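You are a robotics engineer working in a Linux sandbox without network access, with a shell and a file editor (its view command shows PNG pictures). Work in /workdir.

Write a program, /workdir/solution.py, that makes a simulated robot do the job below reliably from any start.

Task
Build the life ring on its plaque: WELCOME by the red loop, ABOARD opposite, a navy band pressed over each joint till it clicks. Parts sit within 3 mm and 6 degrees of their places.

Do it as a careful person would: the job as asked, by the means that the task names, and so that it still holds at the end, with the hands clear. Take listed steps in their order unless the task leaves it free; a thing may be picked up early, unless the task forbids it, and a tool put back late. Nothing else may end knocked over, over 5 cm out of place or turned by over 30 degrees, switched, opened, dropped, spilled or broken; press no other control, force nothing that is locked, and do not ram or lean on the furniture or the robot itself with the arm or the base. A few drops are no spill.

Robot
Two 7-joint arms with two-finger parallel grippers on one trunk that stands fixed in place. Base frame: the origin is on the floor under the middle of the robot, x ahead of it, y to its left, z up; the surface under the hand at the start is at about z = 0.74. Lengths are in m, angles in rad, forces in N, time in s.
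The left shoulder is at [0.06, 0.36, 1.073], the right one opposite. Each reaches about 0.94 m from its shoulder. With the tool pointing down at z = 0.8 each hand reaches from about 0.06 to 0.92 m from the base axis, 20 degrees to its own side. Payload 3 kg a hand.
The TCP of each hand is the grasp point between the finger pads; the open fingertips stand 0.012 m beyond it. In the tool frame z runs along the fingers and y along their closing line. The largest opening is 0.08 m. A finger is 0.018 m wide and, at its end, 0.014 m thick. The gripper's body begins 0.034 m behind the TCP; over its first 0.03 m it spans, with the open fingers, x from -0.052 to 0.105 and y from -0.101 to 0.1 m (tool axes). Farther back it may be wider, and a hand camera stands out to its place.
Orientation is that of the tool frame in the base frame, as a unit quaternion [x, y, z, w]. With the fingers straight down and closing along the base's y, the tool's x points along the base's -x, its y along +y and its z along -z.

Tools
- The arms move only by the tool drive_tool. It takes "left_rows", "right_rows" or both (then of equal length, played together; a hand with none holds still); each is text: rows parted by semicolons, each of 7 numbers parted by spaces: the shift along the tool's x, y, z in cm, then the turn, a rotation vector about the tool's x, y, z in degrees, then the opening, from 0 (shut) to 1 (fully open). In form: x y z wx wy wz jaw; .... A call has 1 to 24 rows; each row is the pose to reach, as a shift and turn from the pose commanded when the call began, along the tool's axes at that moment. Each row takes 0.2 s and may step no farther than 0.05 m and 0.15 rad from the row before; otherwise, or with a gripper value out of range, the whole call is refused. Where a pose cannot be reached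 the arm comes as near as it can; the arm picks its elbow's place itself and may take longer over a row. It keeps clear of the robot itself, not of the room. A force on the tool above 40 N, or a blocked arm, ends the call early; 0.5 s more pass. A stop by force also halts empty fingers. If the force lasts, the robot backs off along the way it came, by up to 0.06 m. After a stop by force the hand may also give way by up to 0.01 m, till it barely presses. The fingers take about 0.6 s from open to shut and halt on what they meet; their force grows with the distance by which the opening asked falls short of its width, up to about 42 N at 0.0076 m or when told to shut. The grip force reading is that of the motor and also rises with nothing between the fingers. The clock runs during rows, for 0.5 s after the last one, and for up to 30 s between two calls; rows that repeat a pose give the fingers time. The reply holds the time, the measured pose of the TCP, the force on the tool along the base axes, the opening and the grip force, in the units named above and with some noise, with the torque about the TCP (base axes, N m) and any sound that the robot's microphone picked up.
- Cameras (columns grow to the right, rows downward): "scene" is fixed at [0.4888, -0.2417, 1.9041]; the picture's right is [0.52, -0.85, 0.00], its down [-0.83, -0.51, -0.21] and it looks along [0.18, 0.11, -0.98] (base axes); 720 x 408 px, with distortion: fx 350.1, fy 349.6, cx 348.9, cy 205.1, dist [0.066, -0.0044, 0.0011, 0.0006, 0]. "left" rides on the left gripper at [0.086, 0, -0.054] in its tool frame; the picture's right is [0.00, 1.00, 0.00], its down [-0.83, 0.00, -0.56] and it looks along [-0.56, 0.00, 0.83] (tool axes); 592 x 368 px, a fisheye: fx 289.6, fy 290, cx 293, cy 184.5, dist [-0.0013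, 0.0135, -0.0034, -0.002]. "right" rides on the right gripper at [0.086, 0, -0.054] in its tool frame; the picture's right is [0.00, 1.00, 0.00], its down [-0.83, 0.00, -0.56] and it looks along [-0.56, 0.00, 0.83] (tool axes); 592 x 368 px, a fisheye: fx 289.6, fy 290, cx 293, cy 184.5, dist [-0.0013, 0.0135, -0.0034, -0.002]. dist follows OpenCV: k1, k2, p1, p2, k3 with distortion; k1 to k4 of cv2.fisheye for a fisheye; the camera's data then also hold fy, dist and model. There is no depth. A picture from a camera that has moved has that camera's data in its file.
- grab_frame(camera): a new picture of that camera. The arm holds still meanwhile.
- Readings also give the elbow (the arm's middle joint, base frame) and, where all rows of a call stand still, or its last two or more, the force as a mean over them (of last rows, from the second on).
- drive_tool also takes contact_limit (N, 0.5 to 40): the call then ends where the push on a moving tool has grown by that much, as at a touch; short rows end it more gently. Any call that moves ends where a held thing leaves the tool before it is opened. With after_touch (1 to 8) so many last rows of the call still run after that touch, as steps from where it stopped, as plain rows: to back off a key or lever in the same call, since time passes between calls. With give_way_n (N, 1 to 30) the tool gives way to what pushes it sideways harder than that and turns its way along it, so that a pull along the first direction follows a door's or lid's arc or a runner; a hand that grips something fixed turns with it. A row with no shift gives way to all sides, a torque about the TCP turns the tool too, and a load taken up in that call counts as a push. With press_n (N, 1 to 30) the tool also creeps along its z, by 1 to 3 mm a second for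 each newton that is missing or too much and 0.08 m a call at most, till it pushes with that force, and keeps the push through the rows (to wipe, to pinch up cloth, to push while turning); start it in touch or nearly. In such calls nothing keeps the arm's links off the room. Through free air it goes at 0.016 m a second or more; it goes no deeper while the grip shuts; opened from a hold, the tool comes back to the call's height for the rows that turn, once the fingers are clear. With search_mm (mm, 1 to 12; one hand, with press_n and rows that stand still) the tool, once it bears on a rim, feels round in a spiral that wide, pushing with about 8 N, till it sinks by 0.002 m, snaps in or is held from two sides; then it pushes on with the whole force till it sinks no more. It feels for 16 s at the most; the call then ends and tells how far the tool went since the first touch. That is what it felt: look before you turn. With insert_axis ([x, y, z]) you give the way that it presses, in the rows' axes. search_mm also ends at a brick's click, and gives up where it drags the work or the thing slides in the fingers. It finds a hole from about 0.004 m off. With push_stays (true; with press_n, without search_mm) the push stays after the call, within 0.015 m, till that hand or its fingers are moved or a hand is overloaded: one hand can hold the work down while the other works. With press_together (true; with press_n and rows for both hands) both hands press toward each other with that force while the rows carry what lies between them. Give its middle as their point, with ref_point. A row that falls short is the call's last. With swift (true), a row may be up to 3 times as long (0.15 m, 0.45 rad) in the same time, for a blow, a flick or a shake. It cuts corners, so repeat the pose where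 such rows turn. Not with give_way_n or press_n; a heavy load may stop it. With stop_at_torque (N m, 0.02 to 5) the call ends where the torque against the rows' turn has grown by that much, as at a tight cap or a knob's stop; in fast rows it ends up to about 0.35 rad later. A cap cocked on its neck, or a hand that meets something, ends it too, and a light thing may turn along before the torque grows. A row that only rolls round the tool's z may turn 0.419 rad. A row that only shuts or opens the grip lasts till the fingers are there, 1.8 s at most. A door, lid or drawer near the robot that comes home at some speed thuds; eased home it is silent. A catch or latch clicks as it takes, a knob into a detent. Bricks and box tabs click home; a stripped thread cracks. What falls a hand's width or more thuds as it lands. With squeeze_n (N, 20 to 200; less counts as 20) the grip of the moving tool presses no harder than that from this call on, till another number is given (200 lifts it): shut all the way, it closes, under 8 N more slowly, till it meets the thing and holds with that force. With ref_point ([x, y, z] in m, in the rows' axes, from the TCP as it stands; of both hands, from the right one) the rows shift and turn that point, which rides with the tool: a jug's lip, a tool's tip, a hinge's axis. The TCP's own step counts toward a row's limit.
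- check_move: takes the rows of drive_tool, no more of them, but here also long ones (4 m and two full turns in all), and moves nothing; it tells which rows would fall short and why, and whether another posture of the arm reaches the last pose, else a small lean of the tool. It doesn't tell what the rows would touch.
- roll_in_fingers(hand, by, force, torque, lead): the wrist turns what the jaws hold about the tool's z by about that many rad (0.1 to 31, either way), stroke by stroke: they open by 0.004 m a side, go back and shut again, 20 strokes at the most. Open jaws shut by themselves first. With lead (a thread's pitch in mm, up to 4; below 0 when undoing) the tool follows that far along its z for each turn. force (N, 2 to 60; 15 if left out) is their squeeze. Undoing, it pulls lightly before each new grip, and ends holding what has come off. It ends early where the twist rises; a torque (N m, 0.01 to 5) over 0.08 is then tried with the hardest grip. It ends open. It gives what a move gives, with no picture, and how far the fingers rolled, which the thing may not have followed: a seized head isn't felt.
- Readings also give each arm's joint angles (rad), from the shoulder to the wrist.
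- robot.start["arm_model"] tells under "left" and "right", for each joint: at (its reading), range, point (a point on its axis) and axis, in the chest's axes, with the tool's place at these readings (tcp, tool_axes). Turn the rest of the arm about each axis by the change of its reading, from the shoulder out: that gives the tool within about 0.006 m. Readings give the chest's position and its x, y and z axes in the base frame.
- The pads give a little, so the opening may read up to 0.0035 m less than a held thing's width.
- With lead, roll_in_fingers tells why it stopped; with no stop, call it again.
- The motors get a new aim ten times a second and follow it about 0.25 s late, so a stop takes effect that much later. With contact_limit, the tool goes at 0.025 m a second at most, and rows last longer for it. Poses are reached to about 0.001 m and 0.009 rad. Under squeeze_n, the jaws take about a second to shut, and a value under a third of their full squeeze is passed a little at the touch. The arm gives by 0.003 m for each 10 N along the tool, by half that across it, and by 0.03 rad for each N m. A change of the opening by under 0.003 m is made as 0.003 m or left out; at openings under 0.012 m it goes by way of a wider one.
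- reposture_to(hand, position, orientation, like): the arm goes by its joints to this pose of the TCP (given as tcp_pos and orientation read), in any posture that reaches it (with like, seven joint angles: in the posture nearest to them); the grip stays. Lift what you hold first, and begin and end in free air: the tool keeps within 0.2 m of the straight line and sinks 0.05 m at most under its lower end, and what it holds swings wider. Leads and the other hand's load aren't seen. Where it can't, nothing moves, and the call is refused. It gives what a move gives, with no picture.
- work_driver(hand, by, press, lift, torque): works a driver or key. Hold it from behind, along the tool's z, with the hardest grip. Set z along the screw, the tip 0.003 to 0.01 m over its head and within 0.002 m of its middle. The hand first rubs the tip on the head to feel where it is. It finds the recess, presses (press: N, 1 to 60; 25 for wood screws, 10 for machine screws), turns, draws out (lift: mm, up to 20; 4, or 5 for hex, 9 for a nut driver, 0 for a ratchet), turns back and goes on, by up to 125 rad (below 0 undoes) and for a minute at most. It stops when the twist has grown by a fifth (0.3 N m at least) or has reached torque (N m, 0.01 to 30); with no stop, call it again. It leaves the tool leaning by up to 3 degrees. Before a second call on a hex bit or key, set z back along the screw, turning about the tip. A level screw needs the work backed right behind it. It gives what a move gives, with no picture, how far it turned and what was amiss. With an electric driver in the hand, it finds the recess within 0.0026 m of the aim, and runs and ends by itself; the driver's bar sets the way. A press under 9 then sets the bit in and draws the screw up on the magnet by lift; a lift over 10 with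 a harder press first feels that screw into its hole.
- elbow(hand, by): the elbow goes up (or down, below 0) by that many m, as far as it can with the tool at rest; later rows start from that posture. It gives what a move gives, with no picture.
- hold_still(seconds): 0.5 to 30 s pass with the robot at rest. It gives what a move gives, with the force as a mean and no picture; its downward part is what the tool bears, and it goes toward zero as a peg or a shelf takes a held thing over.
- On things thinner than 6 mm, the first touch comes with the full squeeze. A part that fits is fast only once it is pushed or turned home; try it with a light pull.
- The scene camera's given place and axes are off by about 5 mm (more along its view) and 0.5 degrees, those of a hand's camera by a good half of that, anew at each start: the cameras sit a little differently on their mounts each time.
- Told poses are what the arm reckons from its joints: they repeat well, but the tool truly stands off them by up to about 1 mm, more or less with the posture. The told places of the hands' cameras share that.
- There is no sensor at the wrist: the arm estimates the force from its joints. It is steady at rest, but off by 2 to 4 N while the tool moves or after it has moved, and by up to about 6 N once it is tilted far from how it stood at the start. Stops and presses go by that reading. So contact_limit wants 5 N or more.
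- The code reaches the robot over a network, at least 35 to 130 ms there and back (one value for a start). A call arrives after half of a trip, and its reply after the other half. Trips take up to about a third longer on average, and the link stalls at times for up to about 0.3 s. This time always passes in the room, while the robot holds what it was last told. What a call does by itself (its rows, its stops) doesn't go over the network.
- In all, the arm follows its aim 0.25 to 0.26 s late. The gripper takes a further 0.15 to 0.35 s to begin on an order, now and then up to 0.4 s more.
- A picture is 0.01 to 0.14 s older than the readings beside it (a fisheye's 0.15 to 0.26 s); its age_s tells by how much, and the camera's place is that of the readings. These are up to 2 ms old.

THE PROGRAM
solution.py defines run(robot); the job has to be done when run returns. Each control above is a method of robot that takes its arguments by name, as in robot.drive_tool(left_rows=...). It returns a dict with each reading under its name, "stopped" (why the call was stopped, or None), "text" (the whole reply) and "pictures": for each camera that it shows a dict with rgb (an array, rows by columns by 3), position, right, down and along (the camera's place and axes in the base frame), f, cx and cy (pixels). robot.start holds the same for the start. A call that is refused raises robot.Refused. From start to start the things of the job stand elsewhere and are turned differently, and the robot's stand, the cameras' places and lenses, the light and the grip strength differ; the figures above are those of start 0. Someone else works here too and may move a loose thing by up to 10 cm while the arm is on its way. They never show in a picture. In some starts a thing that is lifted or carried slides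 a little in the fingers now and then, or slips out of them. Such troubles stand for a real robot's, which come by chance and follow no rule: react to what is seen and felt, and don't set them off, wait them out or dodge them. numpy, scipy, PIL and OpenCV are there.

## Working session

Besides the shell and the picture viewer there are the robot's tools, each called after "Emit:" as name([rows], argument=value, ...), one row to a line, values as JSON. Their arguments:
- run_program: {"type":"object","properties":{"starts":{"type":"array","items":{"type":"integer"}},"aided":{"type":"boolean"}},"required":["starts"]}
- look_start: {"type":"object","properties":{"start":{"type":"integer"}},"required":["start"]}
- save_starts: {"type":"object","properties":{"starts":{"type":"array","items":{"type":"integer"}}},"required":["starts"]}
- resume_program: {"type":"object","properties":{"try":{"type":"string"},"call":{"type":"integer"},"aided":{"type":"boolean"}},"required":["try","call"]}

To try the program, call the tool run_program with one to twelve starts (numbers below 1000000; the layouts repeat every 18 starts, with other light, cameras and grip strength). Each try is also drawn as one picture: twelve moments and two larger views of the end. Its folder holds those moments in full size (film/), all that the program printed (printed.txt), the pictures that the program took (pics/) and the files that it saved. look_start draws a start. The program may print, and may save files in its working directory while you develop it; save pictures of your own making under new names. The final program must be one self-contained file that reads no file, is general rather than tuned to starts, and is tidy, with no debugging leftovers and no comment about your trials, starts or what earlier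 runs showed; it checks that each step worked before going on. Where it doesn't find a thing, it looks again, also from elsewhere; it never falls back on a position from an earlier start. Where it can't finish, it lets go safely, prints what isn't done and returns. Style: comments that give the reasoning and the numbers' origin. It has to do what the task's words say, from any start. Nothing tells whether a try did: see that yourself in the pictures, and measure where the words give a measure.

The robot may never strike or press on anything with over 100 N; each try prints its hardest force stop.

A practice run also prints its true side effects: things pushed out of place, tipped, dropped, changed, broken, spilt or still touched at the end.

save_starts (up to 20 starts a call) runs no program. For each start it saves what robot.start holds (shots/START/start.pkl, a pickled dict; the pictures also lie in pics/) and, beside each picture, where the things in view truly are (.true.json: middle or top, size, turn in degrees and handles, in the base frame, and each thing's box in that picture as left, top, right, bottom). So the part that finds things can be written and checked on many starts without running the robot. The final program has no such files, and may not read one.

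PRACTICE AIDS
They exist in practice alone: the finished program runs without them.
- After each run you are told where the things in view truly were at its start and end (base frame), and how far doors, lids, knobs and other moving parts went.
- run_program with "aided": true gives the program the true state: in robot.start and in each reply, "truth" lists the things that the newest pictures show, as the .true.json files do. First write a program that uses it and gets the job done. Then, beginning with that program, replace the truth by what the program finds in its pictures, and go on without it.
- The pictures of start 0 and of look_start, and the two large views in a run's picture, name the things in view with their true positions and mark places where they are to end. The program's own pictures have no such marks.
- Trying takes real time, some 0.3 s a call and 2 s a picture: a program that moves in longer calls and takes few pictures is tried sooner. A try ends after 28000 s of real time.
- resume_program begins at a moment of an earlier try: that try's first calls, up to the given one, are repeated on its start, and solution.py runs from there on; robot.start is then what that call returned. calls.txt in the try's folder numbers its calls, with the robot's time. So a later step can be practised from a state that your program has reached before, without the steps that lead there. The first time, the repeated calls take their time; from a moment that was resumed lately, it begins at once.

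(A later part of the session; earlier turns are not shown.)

```bash
cd /workdir && ls dev tmp runs | head -100 && wc -l dev/p*.py && cat dev/p1_geom.py dev/p2_shapes.py
```

```text
dev:
arm0.py
arm1.py
base0.py
build.sh
ed.py
env.py
ex1.py
ex2.py
ex3.py
logs.py
meas.py
meas2.py
p1_geom.py
p2_shapes.py
p3_vision.py
p4_find.py
p5_arm.py
p6_plan.py
p7_job.py
rec.py

runs:
002_start0
003_start0
004_start0
005_start0
006_start0
006_start1
006_start2
006_start3
006_start4
006_start5
006_start6
006_start7
006_start8
007_start10
007_start11
007_start12
007_start13
007_start14
007_start15
007_start16
007_start17
007_start9
008_start8
009_start0
009_start1
009_start13
009_start14
009_start17

tmp:
a.png
b.png
c.png
dry.py
grid.py
m0.png
m1.png
m2.png
meas.pkl
meas2.pkl
mont.py
o1
o2
par.sh
t1.py
t2.py
t3.py
t4.py
t5.py
t6.py
t7.py
t7b.py
t8.py
t9.py
   75 dev/p1_geom.py
  159 dev/p2_shapes.py
  192 dev/p3_vision.py
  232 dev/p4_find.py
  174 dev/p5_arm.py
  298 dev/p6_plan.py
  378 dev/p7_job.py
 1508 total
import collections
import functools
import itertools

import cv2
import numpy as np
from scipy.ndimage import gaussian_filter1d
from scipy.spatial import cKDTree
from scipy.spatial.transform import Rotation

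MM = 0.001
DEG = np.pi / 180
inv = np.linalg.inv
norm = np.linalg.norm


# --------------------------------------------------------------------------------------
# Poses (4 x 4 matrices)
# --------------------------------------------------------------------------------------

def unit(v):
    return v / np.maximum(norm(v, axis=-1, keepdims=True), 1e-12)


def wrap(angle):
    return (angle + np.pi) % (2 * np.pi) - np.pi


def frame(position=(0, 0, 0), rotvec=(0, 0, 0)):
    pose = np.eye(4)
    pose[:3, :3] = cv2.Rodrigues(np.array(rotvec, float))[0]
    pose[:3, 3] = position
    return pose


def shift(x=0.0, y=0.0, z=0.0):
    return frame((x, y, z))


def turn(x=0.0, y=0.0, z=0.0):
    return frame(rotvec=(x, y, z))


def rotvec_of(pose):
    return Rotation.from_matrix(pose[:3, :3]).as_rotvec()


def apply(pose, points):
    return points @ pose[:3, :3].T + pose[:3, 3]


def gap(a, b):
    """Distance and angle between two poses."""
    return norm(a[:3, 3] - b[:3, 3]), norm(rotvec_of(inv(a) @ b))


def swing(a, b):
    """The shortest turn that takes direction a to direction b, as a rotation vector."""
    axis = np.cross(a, b)
    return unit(axis) * np.arctan2(norm(axis), np.dot(a, b))


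def yaw_of(pose):
    return np.arctan2(-pose[0, 1], pose[1, 1])


UP = np.array([0.0, 0.0, 1.0])
FINGERS_DOWN = turn(y=np.pi)


def tool_at(position, yaw=0.0, lean=(0, 0, 0)):
    """Fingers down, the camera looking toward yaw, then leaned by a rotation vector."""
    return frame(position, lean) @ turn(z=yaw) @ FINGERS_DOWN


# --------------------------------------------------------------------------------------
# Shapes. Their sizes are the kit's own, measured in calibrated close-up pictures.
# A part's frame: origin under its middle, x out from the ring's centre, y along the
# ring, z up. The plaque's frame: origin in the middle of its face, x toward the loop.
# --------------------------------------------------------------------------------------

RING_RADIUS = 88 * MM               # the ring's centre line, on which the pegs stand
PEG_HEIGHT = 12 * MM
PEG_RADIUS = 4 * MM
PEG_SPREAD = (27, 21, 14, 21)       # degrees off each quarter's middle, from the loop on
PLAQUE_RADIUS = 128 * MM
PLAQUE_THICKNESS = 14 * MM
BOARD_DEPTH, BOARD_WIDTH, BOARD_THICKNESS = 0.24, 0.31, 9 * MM
LEAFLET_WIDTH, LEAFLET_HEIGHT, LEAFLET_LEAN = 0.42, 0.297, 25 * DEG      # an A3 sheet on a stand


class Shape:
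    """edges: middle, run and both face normals of each mesh edge, to find the outline;
    hulls: convex pieces, to draw what it hides; cloud: surface points, to keep clear of;
    contrast: weights of red, green and blue that rise across its outline, if any do."""

    def __init__(self, edges, hulls, cloud, contrast=None, width=None):
        self.edges, self.hulls, self.cloud = edges, np.array(hulls), cloud
        self.contrast, self.width = contrast, width


def along_ring(degrees):
    return turn(z=degrees * DEG) @ shift(RING_RADIUS)


def arc(centre, radii, first, last, count):
    angles = np.linspace(first, last, count) * DEG
    return centre + np.c_[np.cos(angles), np.sin(angles)] * radii


def arch(half_width, shoulder, height, count):
    """Two upright sides joined by half an ellipse."""
    side = np.linspace((half_width, 0), (half_width, shoulder), 4)[:-1]
    dome = arc((0, shoulder), (half_width, height - shoulder), 0, 180, count)
    return np.r_[side, dome, side[::-1] * (-1, 1)]


def revolve(profile, degrees):
    section = np.insert(profile, 1, 0, axis=1)
    return np.array([apply(turn(z=angle * DEG), section) for angle in degrees])


def corners(box):
    return np.array(list(itertools.product(*box)), float)


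def solid_edges(sections):
    """Edges of the solid through these closed sections: lengthwise ones, crosswise ones."""
    following = np.roll(sections, -1, axis=1)
    middles = sections.mean(axis=1, keepdims=True)
    faces = np.cross(following[1:] - sections[:-1], sections[1:] - following[:-1])
    faces = unit(faces) * np.sign(np.sum(faces * (sections - middles)[:-1]))
    caps = []
    for end, inner in ((0, 1), (-1, -2)):
        normal = unit(np.cross(sections[end], following[end]).sum(axis=0))
        normal *= np.sign(normal @ (middles[end, 0] - middles[inner, 0]))
        caps.append(np.broadcast_to(normal, sections[:1].shape))
    capped = np.concatenate([caps[0], faces, caps[1]])
    lengthwise = ((sections[1:] + sections[:-1]) / 2, sections[1:] - sections[:-1],
                  faces, np.roll(faces, 1, axis=1))
    crosswise = ((sections + following) / 2, following - sections, capped[:-1], capped[1:])
    return np.stack(lengthwise, axis=2), np.stack(crosswise, axis=2)


def painted_edges(line):
    """Edges of a flat print that lies to the left of this line."""
    points = np.insert(line, 2, 0, axis=1)
    runs = np.diff(points, axis=0)
    outward = 1e-3 * unit(np.cross(runs, UP))
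    return np.stack([points[:-1] + runs / 2, runs, outward + UP, outward - UP], axis=1)


def joined(edge_lists):
    return np.concatenate([edges.reshape(-1, 4, 3) for edges in edge_lists])


def quarter_shape():
    profile = np.r_[arch(22, 11, 28, 17), np.linspace((-22, 0), (22, 0), 12)[1:-1]] * MM
    sections = revolve(profile + (RING_RADIUS, 0), np.linspace(-44.27, 44.27, 37))
    sections -= (RING_RADIUS, 0, 0)
    hulls = [sections[[i, i + 3], :23].reshape(-1, 3) for i in range(0, 36, 3)]
    cloud = sections[::2, :23:2].reshape(-1, 3)
    return Shape(joined(solid_edges(sections)), hulls, cloud, width=44 * MM)


def band_shape():
    profile = np.r_[arch(26.1, 12, 31.6, 19), arch(23.5, 11.3, 28.9, 19)[::-1]] * MM
    sections = np.array([np.insert(profile, 1, y * MM, axis=1)
                         for y in np.linspace(-12.8, 12.8, 7)])
    hulls = [sections[::6][:, [i, i + 2, -1 - i, -3 - i]].reshape(-1, 3) for i in range(0, 24, 2)]
    cloud = sections[::2, :25:2].reshape(-1, 3)
    return Shape(joined(solid_edges(sections)), hulls, cloud, (0.65, 0.65, -0.4), 52 * MM)


def plaque_shape():
    line = np.linspace
    fluke = (-18.25, 37.3), (-1.76, 30.55), (-12.4, 22.3)
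    half_anchor = [
        arc((31.7, 0), 8.54, 0, 150, 13), arc((31.7, 0), 4.92, 180, 0, 10),          # eye
        line((10, 3.3), (-29, 3.3), 20),                                             # shank
        line((10.94, 16.5), (10.94, 5), 7), line((16.45, 5), (16.45, 16.5), 7),      # stock
        arc((-7.9, 0), 31.68, 120, 180, 18), arc((-7.9, 0), 25.32, 169, 123, 12),    # arm
        line(fluke[1], fluke[0], 12)[1:-1], line(fluke[2], fluke[1], 12)[1:-1]]
    edges = [painted_edges(stroke * MM) for stroke in half_anchor]
    edges += [painted_edges(stroke[::-1] * (MM, -MM)) for stroke in half_anchor]
    peg = np.array([np.insert(arc((0, 0), radius, 0, 330, 12), 2, z, axis=1)
                    for radius, z in ((4.08, 0), (4.08, 3.7), (4.08, 7.4), (4.08, 11), (3.2, 11.8))])
    pegs = [peg * MM + apply(turn(z=(90 * k + side * spread) * DEG), np.array([RING_RADIUS, 0, 0]))
            for k, spread in enumerate(PEG_SPREAD) for side in (-1, 1)]
    for sections in pegs:
        edges += solid_edges(sections)
    # Only the rope's inner side stands against the blue face; the loop's block hides some.
    rope = revolve(arc((122.3, 2.8), 3.3, 0, 330, 12) * MM, np.linspace(14, 346, 70))
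    edges.append(solid_edges(rope)[0][:, 3:8])
    loop = np.mgrid[122:166:7, -16:17:8, 6:7].reshape(3, -1).T * MM
    face = np.mgrid[-128:129:8, -128:129:8, 0:1].reshape(3, -1).T * MM
    cloud = np.concatenate([face[norm(face, axis=1) <= PLAQUE_RADIUS], loop, rope[:, 2],
                            *(sections[::2, ::3].reshape(-1, 3) for sections in pegs)])
    block = corners(((116, 142), (-17, 17), (-14, 9))) * MM
    return Shape(joined(edges), [block], cloud, (-0.2, 0.3, 0.8))


QUARTER, BAND, PLAQUE = quarter_shape(), band_shape(), plaque_shape()


def hand_boxes(opening):
    """The hand as boxes in the tool frame, after the robot's data and side views of it:
    both fingertips, both finger shanks, body, wrist, rear housing and camera."""
    half = opening / 2 / MM
    fingers = [((-width, width), sorted(side * (half + np.array(span))), height)
               for width, span, height in ((9, (0, 14), (-12, 12)), (11, (2, 27), (-40, -12)))
               for side in (-1, 1)]
    return MM * np.array(fingers + [((-22, 22), (-102, 102), (-75, -35)),
                                    ((-30, 30), (-100, 100), (-165, -75)),
                                    ((-53, -22), (-17, 17), (-88, -43)),
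                                    ((22, 108), (-15, 15), (-100, -47))])


class Thing:
    def __init__(self, name, shape, pose):
        self.name, self.shape, self.pose = name, shape, pose

    @property
    def place(self):
        return self.pose[:3, 3]

    @property
    def cloud(self):
        return apply(self.pose, self.shape.cloud)

    def at(self, pose):
        return Thing(self.name, self.shape, pose)
```

```bash
cd /workdir && cat dev/p3_vision.py dev/p4_find.py
```

```text
# --------------------------------------------------------------------------------------
# Measuring: a shape's outline is fitted to the edges in the hand cameras' pictures
# --------------------------------------------------------------------------------------

class View:
    """One picture of a hand camera, with the hand's state when it was taken."""

    def __init__(self, arm, picture):
        self.arm, self.tool, self.opening = arm, arm.pose, arm.width
        if arm.camera is None:
            axes = Rotation.from_matrix(np.c_[picture["right"], picture["down"], picture["along"]])
            arm.camera = inv(self.tool) @ frame(picture["position"], axes.as_rotvec())
        self.focal = np.array([picture["f"], picture.get("fy", picture["f"])])
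        self.centre = np.array([picture["cx"], picture["cy"]])
        self.lens = np.r_[np.asarray(picture["dist"])[3::-1], 1]
        # Table, walls and hand are all nearly grey, so they give the colour cast.
        image = np.asarray(picture["rgb"], np.float32)
        samples = image[::4, ::4].reshape(-1, 3)
        greyness = samples.min(axis=1) / (samples.max(axis=1) + 10) * (samples.max(axis=1) < 250)
        grey = samples[greyness >= min(0.62, np.percentile(greyness, 90))].mean(axis=0) + 1
        gains = grey.mean() / grey
        self.image = np.minimum(image * gains, 255 * gains.min())      # glare stays white

    @property
    def pose(self):
        return self.tool @ self.arm.camera @ self.arm.mount

    def pixels(self, points):
        """Fisheye projection of points in the camera's frame."""
        radius = np.maximum(norm(points[..., :2], axis=-1), 1e-9)
        angle = np.minimum(np.arctan2(radius, points[..., 2]), 1.5)
        scale = angle * np.polyval(self.lens, angle ** 2) / radius
        return (points[..., :2] * scale[..., None] * self.focal + self.centre).astype(np.float32)

    def project(self, points):
        return self.pixels(apply(inv(self.pose), points))

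    def silhouette(self, hulls, pose):
        mask = np.zeros(self.image.shape[:2], np.uint8)
        for hull in np.round(self.project(apply(pose, hulls)) * 16).astype(np.int32):
            cv2.fillConvexPoly(mask, cv2.convexHull(hull), 1, shift=4)
        return mask

    def hand(self):
        """Pixels that show the hand itself or the lens's rim."""
        boxes = hand_boxes(self.opening)
        # The body is drawn in slices, because the fisheye bends its long edges.
        cuts = np.linspace(*boxes[4, 1], 9)
        pieces = [*boxes[:4]] + [((-0.03, 0.03), span, (-0.09, boxes[4, 2, 1]))
                                 for span in zip(cuts, cuts[1:])]
        mask = self.silhouette(np.array([corners(box) for box in pieces]), self.tool)
        if not self.arm.calibrated:
            mask = grown(mask, 12)      # a mount that is 4 mm off, seen from 0.1 m
        rows, columns = np.indices(mask.shape)
        mask[np.hypot(columns - self.centre[0], rows - self.centre[1]) > 1.09 * self.focal[0]] = 1
        mask[[0, -1]] = mask[:, [0, -1]] = 1
        return grown(mask, 3)

    def hidden(self, things):
        masks = [grown(self.silhouette(thing.shape.hulls, thing.pose), 3) for thing in things]
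        return np.max([self.hand, *masks], axis=0)


def grown(mask, radius):
    return cv2.dilate(mask, cv2.getStructuringElement(cv2.MORPH_ELLIPSE, (2 * radius + 1,) * 2))


def sample(image, pixels, method=cv2.INTER_LINEAR):
    values = cv2.remap(image, pixels.reshape(len(pixels), -1, 2), None, method,
                       borderMode=cv2.BORDER_REPLICATE)
    return values.reshape(pixels.shape[:-1] + image.shape[2:])


def marked(mask, pixels):
    return sample(mask, pixels, cv2.INTER_NEAREST) > 0


def match_outline(view, thing, hidden, reach):
    """Looks for an edge within reach (pixels) of each visible piece of the outline.

    Returns the pieces' middles in the thing's frame, the normals of the planes through
    the camera and the edges found, the pieces' weights and which of them found an edge."""
    shape, pixel = thing.shape, 1 / view.focal[0]
    to_camera = inv(view.pose) @ thing.pose
    middles = apply(to_camera, shape.edges[:, 0])
    runs, first, second = np.moveaxis(shape.edges[:, 1:] @ to_camera[:3, :3].T, 1, 0)
    facing = [np.sum(face * middles, axis=1) < 0 for face in (first, second)]
    crease = facing[0] & facing[1] & (np.sum(first * second, axis=1) < 0.3) & (not shape.contrast)
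    rays = unit(middles)
    normals = np.cross(runs, rays)
    # Pieces shorter than 4 pixels share their evidence with their neighbours.
    weights = np.minimum(norm(normals, axis=1) / norm(middles, axis=1) / pixel / 4, 1)
    normals = unit(normals) * np.sign(np.sum(normals * (first + second), axis=1))[:, None]
    outside = view.pixels(rays + 2.5 * pixel * normals)
    on_outline = (facing[0] != facing[1]) & ~marked(view.silhouette(shape.hulls, thing.pose), outside)
    keep = (on_outline | crease) & ~marked(hidden, outside)
    rays, normals, weights = rays[keep], normals[keep], weights[keep]
    if not len(rays):
        return rays, normals, weights, weights > 0

    steps = np.arange(-reach - 2, reach + 2.1, 0.5)
    across = rays[:, None] + normals[:, None] * steps[:, None] * pixel
    along = np.cross(rays, normals)[:, None] * pixel
    profiles = np.mean([sample(view.image, view.pixels(across + k * along), cv2.INTER_CUBIC)
                        for k in (-1, 0, 1)], axis=0)
    slopes = 2 * gaussian_filter1d(profiles, 1.4, axis=1, order=1)
    if shape.contrast:
        strength = slopes @ shape.contrast
    else:
        # A white part is shaded toward its foot, so a change of hue says more than one of
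        # light; and it is mostly, but not always, the lighter side of its outline.
        light = slopes.mean(axis=2, keepdims=True)
        strength = norm(0.45 * light + 1.3 * (slopes - light), axis=2)
        strength *= np.where((slopes.min(axis=2) < 0) | crease[keep, None], 1, 0.6)
    before, here, after = strength[:, :-2], strength[:, 1:-1], strength[:, 2:]
    merit = np.sqrt(np.clip(here, 0, 25)) * (here > before) * (here >= after)
    best = np.argmax(merit * np.exp(-0.5 * (steps[1:-1] / reach) ** 2), axis=1)
    before, here, after = (part[np.arange(len(best)), best] for part in (before, here, after))
    offsets = steps[best + 1] + 0.25 * (before - after) / np.minimum(before - 2 * here + after, -1e-6)
    grain = np.clip(profiles.mean(axis=(1, 2)) / 25, 1.2, 3.5)      # levels a pixel; less in the dark
    found = (here > grain) & (abs(offsets) <= reach)
    planes = normals - rays * (offsets * found)[:, None] * pixel
    return shape.edges[keep, 0], planes, weights, found


def misses(view, pose, middles, planes):
    """How far each piece lies from its edge (pixels), and the slopes of that by a small
    shift and turn of the thing (first six) and of the camera's mount (last six)."""
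    to_camera = inv(view.pose) @ pose
    points, local = apply(to_camera, middles), planes @ to_camera[:3, :3]
    scale = view.focal[0] / norm(points, axis=1)
    slopes = np.c_[local, np.cross(middles, local), -planes, -np.cross(points, planes)]
    return np.sum(points * planes, axis=1) * scale, slopes * scale[:, None]


def offset_of(pose):
    return np.r_[pose[:3, 3], rotvec_of(pose)]


# How far a guess is trusted: three shifts (m) and three turns (rad).
LOOSE = (0.01, 0.01, 0.006, 0.15, 0.15, 0.2)
FLAT = (0.01, 0.01, 0.003, 0.002, 0.002, 0.1)
HELD = (0.003, 0.005, 0.005, 0.1, 0.004, 0.05)      # the pads leave a part no room to roll
SEATED = (0.003, 0.003, 0.003, 0.03, 0.03, 0.03)
MOUNT = (0.003,) * 3 + (0.006,) * 3      # the cameras' stated error on their mounts
PIXEL_DOUBT = 1.0       # well over the grain, since errors along an outline go together


def fit(thing, views, others=(), doubt=LOOSE, reaches=(12, 8, 5, 3, 2), calibrate=False):
    """Returns the thing where its outline fits best, and the share of that outline which
    lies on an edge. With calibrate, the camera's mount is corrected along with it."""
    masks = [view.hidden(others) for view in views]
    arm, pose = views[0].arm, thing.pose
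    size = 12 if calibrate else 6
    stiffness = (PIXEL_DOUBT / np.r_[doubt, MOUNT][:size]) ** 2
    for reach in reaches:
        matches = [match_outline(view, thing.at(pose), mask, reach)
                   for view, mask in zip(views, masks)]
        for scale in np.geomspace(reach / 2, max(reach / 5, 0.5), 4):
            prior = np.r_[offset_of(inv(thing.pose) @ pose), offset_of(arm.mount)][:size]
            matrix, vector = np.diag(stiffness), stiffness * prior
            for view, (middles, planes, weights, found) in zip(views, matches):
                miss, slopes = misses(view, pose, middles, planes)
                weighted = slopes[:, :size].T * (weights * found / (1 + (miss / scale) ** 2))
                matrix, vector = matrix + weighted @ slopes[:, :size], vector + weighted @ miss
            step = -np.linalg.solve(matrix, vector)
            pose = pose @ frame(step[:3], step[3:6])
            if calibrate:
                arm.mount = arm.mount @ frame(step[6:9], step[9:])
    agreeing = visible = 0
    for view, (middles, planes, weights, found) in zip(views, matches):
        agreeing += np.sum(weights * found * (abs(misses(view, pose, middles, planes)[0]) < 1.2))
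        visible += np.sum(weights)
    # A scrap of outline proves nothing: under 60 pixels of it count as unmatched.
    return thing.at(pose), agreeing / max(visible, 15)


def best_of(fits):
    return max(fits, key=lambda result: result[1])


def refit(thing, views, others, doubt):
    """Fits a thing whose pose was known; if that leaves edges unmatched, searches wider."""
    best = fit(thing, views, others, doubt, (6, 4, 3, 2))
    for reaches in ((14, 10, 7, 4, 3, 2), (32, 24, 18, 12, 8, 5, 3, 2)):
        if best[1] < 0.9:
            wider = fit(thing, views, others, doubt, reaches)
            best = wider if wider[1] > best[1] + 0.03 else best
    return best


# --------------------------------------------------------------------------------------
# Finding: the pictures are laid out as seen from above and searched by colour and form
# --------------------------------------------------------------------------------------

CELL = 2.5 * MM
GRID = np.moveaxis(np.mgrid[0.3:1.15:CELL, -0.75:0.75:CELL], 0, 2)      # more than the arms reach


def ramp(value, low, high):
    return np.clip((value - low) / (high - low), 0, 1)


# Colours are told by ratios, which hold in light and shade; 15 levels damp the grain.

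def navy(image):
    r, g, b = np.moveaxis(image, -1, 0)
    return ramp((b - g) / (b + 15), 0.06, 0.18) * (g - r < 0.25 * (b - r) + 5)


def blue(image):
    r, _, b = np.moveaxis(image, -1, 0)
    return ramp((b - r) / (b + 15), 0, 1)


def red(image):
    r, g, _ = np.moveaxis(image, -1, 0)
    return ramp((r - g) / (r + 15), 0.28, 0.45)


def wood(image):
    _, g, b = np.moveaxis(image, -1, 0)
    return ramp((g - b) / (g + 15), 0.05, 0.13)


def lightness(image):
    return np.log(image.min(axis=-1) + 15)


def disc(width):
    return cv2.getStructuringElement(cv2.MORPH_ELLIPSE, (int(width / CELL) | 1,) * 2)


def light_bars(image):
    """What is lighter than its surroundings and under 0.08 m wide, lettering filled in."""
    light = cv2.morphologyEx(lightness(image), cv2.MORPH_CLOSE, disc(0.012))
    return ramp(cv2.morphologyEx(light, cv2.MORPH_TOPHAT, disc(0.08)), 0.02, 0.3) ** 0.5


def blue_strokes(image):
    return ramp(cv2.morphologyEx(blue(image), cv2.MORPH_TOPHAT, disc(0.018)), 0.04, 0.15)


def step(values, axis, width):
    """By how much the values rise along an axis, between strips of that width."""
    cells = round(width / CELL)
    kernel = np.r_[-np.ones(cells), 0, np.ones(cells)][None] / cells
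    return cv2.filter2D(values, -1, kernel if axis else kernel.T)


def paper_edge(image):
    return np.clip(step(lightness(image), 0, 0.005) / 0.1, -1, 1) * (1 - grown(wood(image), 4))


def print_on_paper(image):
    return ramp(cv2.morphologyEx(lightness(image), cv2.MORPH_BLACKHAT, disc(0.02)), 0.1, 0.3)


def wall_foot(image):
    """The table's grey is bluish, the wall's warm."""
    r, _, b = np.moveaxis(cv2.blur(image, (1, 9)), -1, 0)
    warmth = step((r - b) / (r + b + 15), 1, 0.01)
    return np.clip(warmth / 0.12, -1, 1) * (abs(warmth) < 0.2)


def seen(views, points, measure):
    """The mean of a measure of the colours at these points; near pictures count most."""
    total, weights = 0, 1e-3
    for view in views:
        pixels = view.project(points)
        nearness = ramp(norm(points - view.pose[:3, 3], axis=-1), 0.75, 0.3)
        weight = nearness ** 2 * ~marked(view.hand, pixels)
        total = total + weight * measure(sample(cv2.blur(view.image, (3, 3)), pixels))
        weights = weights + weight
    return np.float32(total / weights)


def chart(views, height, measure):
    return seen(views, np.insert(GRID, 2, height, axis=2), measure)


def patch(x, y):
    return np.mgrid[x[0]:x[1]:1.7 * MM, y[0]:y[1]:1.7 * MM, 0:1].reshape(3, -1).T


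def likely_poses(zones, degrees, height, count, apart=0.04):
    """Slides and turns a pattern over the charts and returns its best poses.
    A zone is (chart, points in the pattern's frame, weight of the chart's mean there)."""
    half = int(max(norm(points, axis=1).max() for _, points, _ in zones) / CELL) + 2
    scores = np.zeros((len(degrees), *GRID.shape[:2]), np.float32)
    for score, angle in zip(scores, degrees):
        for values, points, weight in zones:
            kernel = np.zeros((2 * half + 1,) * 2, np.float32)
            cells = np.round(apply(turn(z=angle * DEG), points)[:, :2] / CELL).astype(int) + half
            np.add.at(kernel, tuple(cells.T), weight / len(points))
            score += cv2.filter2D(values, -1, kernel, borderType=cv2.BORDER_CONSTANT)
    best, poses = scores.max(axis=0), []
    for _ in range(count):
        row, column = np.unravel_index(best.argmax(), best.shape)
        angle = degrees[scores[:, row, column].argmax()]
        poses.append(frame((*GRID[row, column], height), (0, 0, angle * DEG)))
        best[norm(GRID - GRID[row, column], axis=2) < apart] = -np.inf
    return poses


def nearest_views(views, place, count=4):
    """The pictures that show this place from nearest by."""
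    def distance(view):
        hidden = marked(view.hand, view.project(place[None]))[0]
        return norm(view.pose[:3, 3] - place) + 0.2 * hidden
    return sorted(views, key=distance)[:count]


def find_wall(views, table):
    """The foot of the wall at the table's left end; its y axis points into the wall."""
    values = chart(views, table, wall_foot) * (GRID[..., 1] > 0)
    zone = values, patch((-0.35, 0.35), (-0.002, 0.003)), 1
    # The colour changes at the table's edge, which stands 17 mm off the wall; 10 are counted on.
    return likely_poses([zone], range(-4, 5, 2), table, 1)[0] @ shift(y=0.01)


def find_table_edges(views, table):
    """x of the front edge, with the wooden floor beyond it; y of the right, by the blue cloth."""
    grey = chart(views, table, lambda image: (1 - wood(image)) * (blue(image) < 0.4))
    front = np.argmax(np.median(grey, axis=1) > 0.5)
    right = np.argmax(np.percentile(grey, 70, axis=0) > 0.5)
    return GRID[front, right]


def find_leaflet(views, table):
    """The middle of the leaflet's lower edge; it leans back along its x axis."""
    half = LEAFLET_WIDTH / 2
    edges = chart(views, table, paper_edge)
    line = patch((-0.003, 0.004), (-half - 0.05, half + 0.05))
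    within = abs(line[:, 1]) < half
    zones = [(edges, line[within], 1), (np.maximum(edges, 0), line[~within], -0.3),
             (chart(views, table, print_on_paper), patch((0.03, 0.12), (-half, half)), 1)]
    return likely_poses(zones, range(-20, 21), table, 1)[0]


def find_boards(views, table):
    values = chart(views, table + BOARD_THICKNESS, wood)
    area = patch((-BOARD_DEPTH / 2, BOARD_DEPTH / 2), (-BOARD_WIDTH / 2, BOARD_WIDTH / 2))
    return likely_poses([(values, area, 1)], range(-90, 90, 3), table, 2, BOARD_WIDTH)


def find_plaque(views, table, filled=()):
    """Looks for the anchor with the red loop over it; returns the plaque and its score."""
    face = table + PLAQUE_THICKNESS
    anchor = PLAQUE.edges[norm(PLAQUE.edges[:, 0], axis=1) < 0.05, 0]
    zones = [(chart(views, face, blue_strokes), anchor, 2),
             (chart(views, face + 0.008, red), patch((0.118, 0.14), (-0.014, 0.014)), 1)]
    fits = []
    for pose in likely_poses(zones, range(0, 360, 5), face, 3):
        seated = [Thing(slot.name, slot.shape, pose @ along_ring(slot.degrees)) for slot in filled]
        fits += [fit(Thing("plaque", PLAQUE, pose), [view], seated, FLAT)
                 for view in nearest_views(views, pose[:3, 3], 2)]
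    return best_of(fits)


def find_quarters(views, table, area, others):
    """Returns (quarter, score) for each light, curved bar in that area of the chart."""
    values = chart(views, table + 0.022, light_bars) * area
    points = patch((-0.08, 0.05), (-0.11, 0.11))
    radius = norm(points + (RING_RADIUS, 0, 0), axis=1)
    beyond = np.maximum(abs(radius - RING_RADIUS) - QUARTER.width / 2,
                        (abs(np.arcsin(points[:, 1] / radius)) - np.pi / 4) * radius)
    zones = [(values, points[beyond < 0], 1), (values, points[abs(beyond - 0.013) < 0.007], -1)]
    found = []
    for pose in likely_poses(zones, range(0, 360, 8), table + BOARD_THICKNESS, 8, 0.06):
        near = nearest_views(views, pose[:3, 3])
        level, _ = fit(Thing("quarter", QUARTER, pose), near, others, FLAT, (12, 10, 7, 5))
        found.append(best_of(fit(level, near, others, LOOSE, reaches)
                             for reaches in ((4, 3, 2), (10, 7, 5, 3, 2))))
    return found


def find_bands(views, table, area, others):
    """Returns (band, score) for each navy patch: standing, on its side or on its back."""
    values = chart(views, table + 0.022, navy) * area
    points = BAND.cloud[np.r_[0:13:2, 14:25:2, 39:52:2]] * (0.93, 0.75, 0.95)
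    centring = shift(*-points.mean(axis=0))
    rests = [turn(z=yaw * DEG) @ turn(x=tip * DEG) @ centring
             for tip, span in ((0, 180), (90, 360), (180, 180)) for yaw in range(0, span, 12)]
    bodies = np.array([apply(rest, points) for rest in rests])
    # Each patch's surroundings are carved into cells that are navy from all sides.
    cells = np.moveaxis(np.mgrid[-26:27, -26:27, -10:30], 0, 3)
    middles = np.mgrid[-8:9, -8:9, 4:20:2].reshape(3, -1).T
    covered = middles[:, None, None] + np.round(bodies / CELL).astype(int) - cells[0, 0, 0]
    found = []
    for spot in likely_poses([(values, patch((-0.02, 0.02), (-0.02, 0.02)), 1)], [0], table, 8):
        near = nearest_views(views, spot[:3, 3])
        solid = seen(near, spot[:3, 3] + cells * CELL, navy)
        scores = solid[tuple(np.moveaxis(covered, -1, 0))].mean(axis=2)
        if scores.max() < 0.5:
            continue
        # Of the poses that lie within those cells, the true one also covers them.
        poses = [spot @ shift(*middles[best] * CELL) @ rest
                 for best, rest in zip(scores.argmax(axis=0), rests)]
        gains = [(navy(view.image) - 0.4) * (1 - view.hand) for view in near]
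        poses.sort(key=lambda pose: -sum(gain[view.silhouette(BAND.hulls, pose) > 0].sum()
                                         for view, gain in zip(near, gains)))
        found.append(best_of(fit(Thing("band", BAND, pose), near, others, LOOSE, (7, 5, 4, 3, 2))
                             for pose in poses[:4]))
    return found


def read_quarter(quarter, views):
    """Names a quarter by the print on its top: WELCOME is navy, ABOARD red."""
    profile = arc((RING_RADIUS, 11 * MM), (22 * MM, 17 * MM), 60, 120, 20)
    top = apply(quarter.pose, revolve(profile, np.linspace(-30, 30, 90)) - (RING_RADIUS, 0, 0))

    def ink(image, channel):
        paper = cv2.morphologyEx(image[..., channel], cv2.MORPH_CLOSE, np.ones((13, 1), np.uint8))
        return np.maximum(0.98 - (image[..., channel] + 1) / (paper + 1), 0)

    near = nearest_views(views, quarter.place, 2)
    in_red, in_green = (seen(near, top, functools.partial(ink, channel=k)).mean() for k in (0, 1))
    if in_green < 0.004:      # letters take away 1 % of the light even when blurred by distance
        return "plain quarter"
    return "ABOARD quarter" if in_green > 1.6 * in_red else "WELCOME quarter"
```

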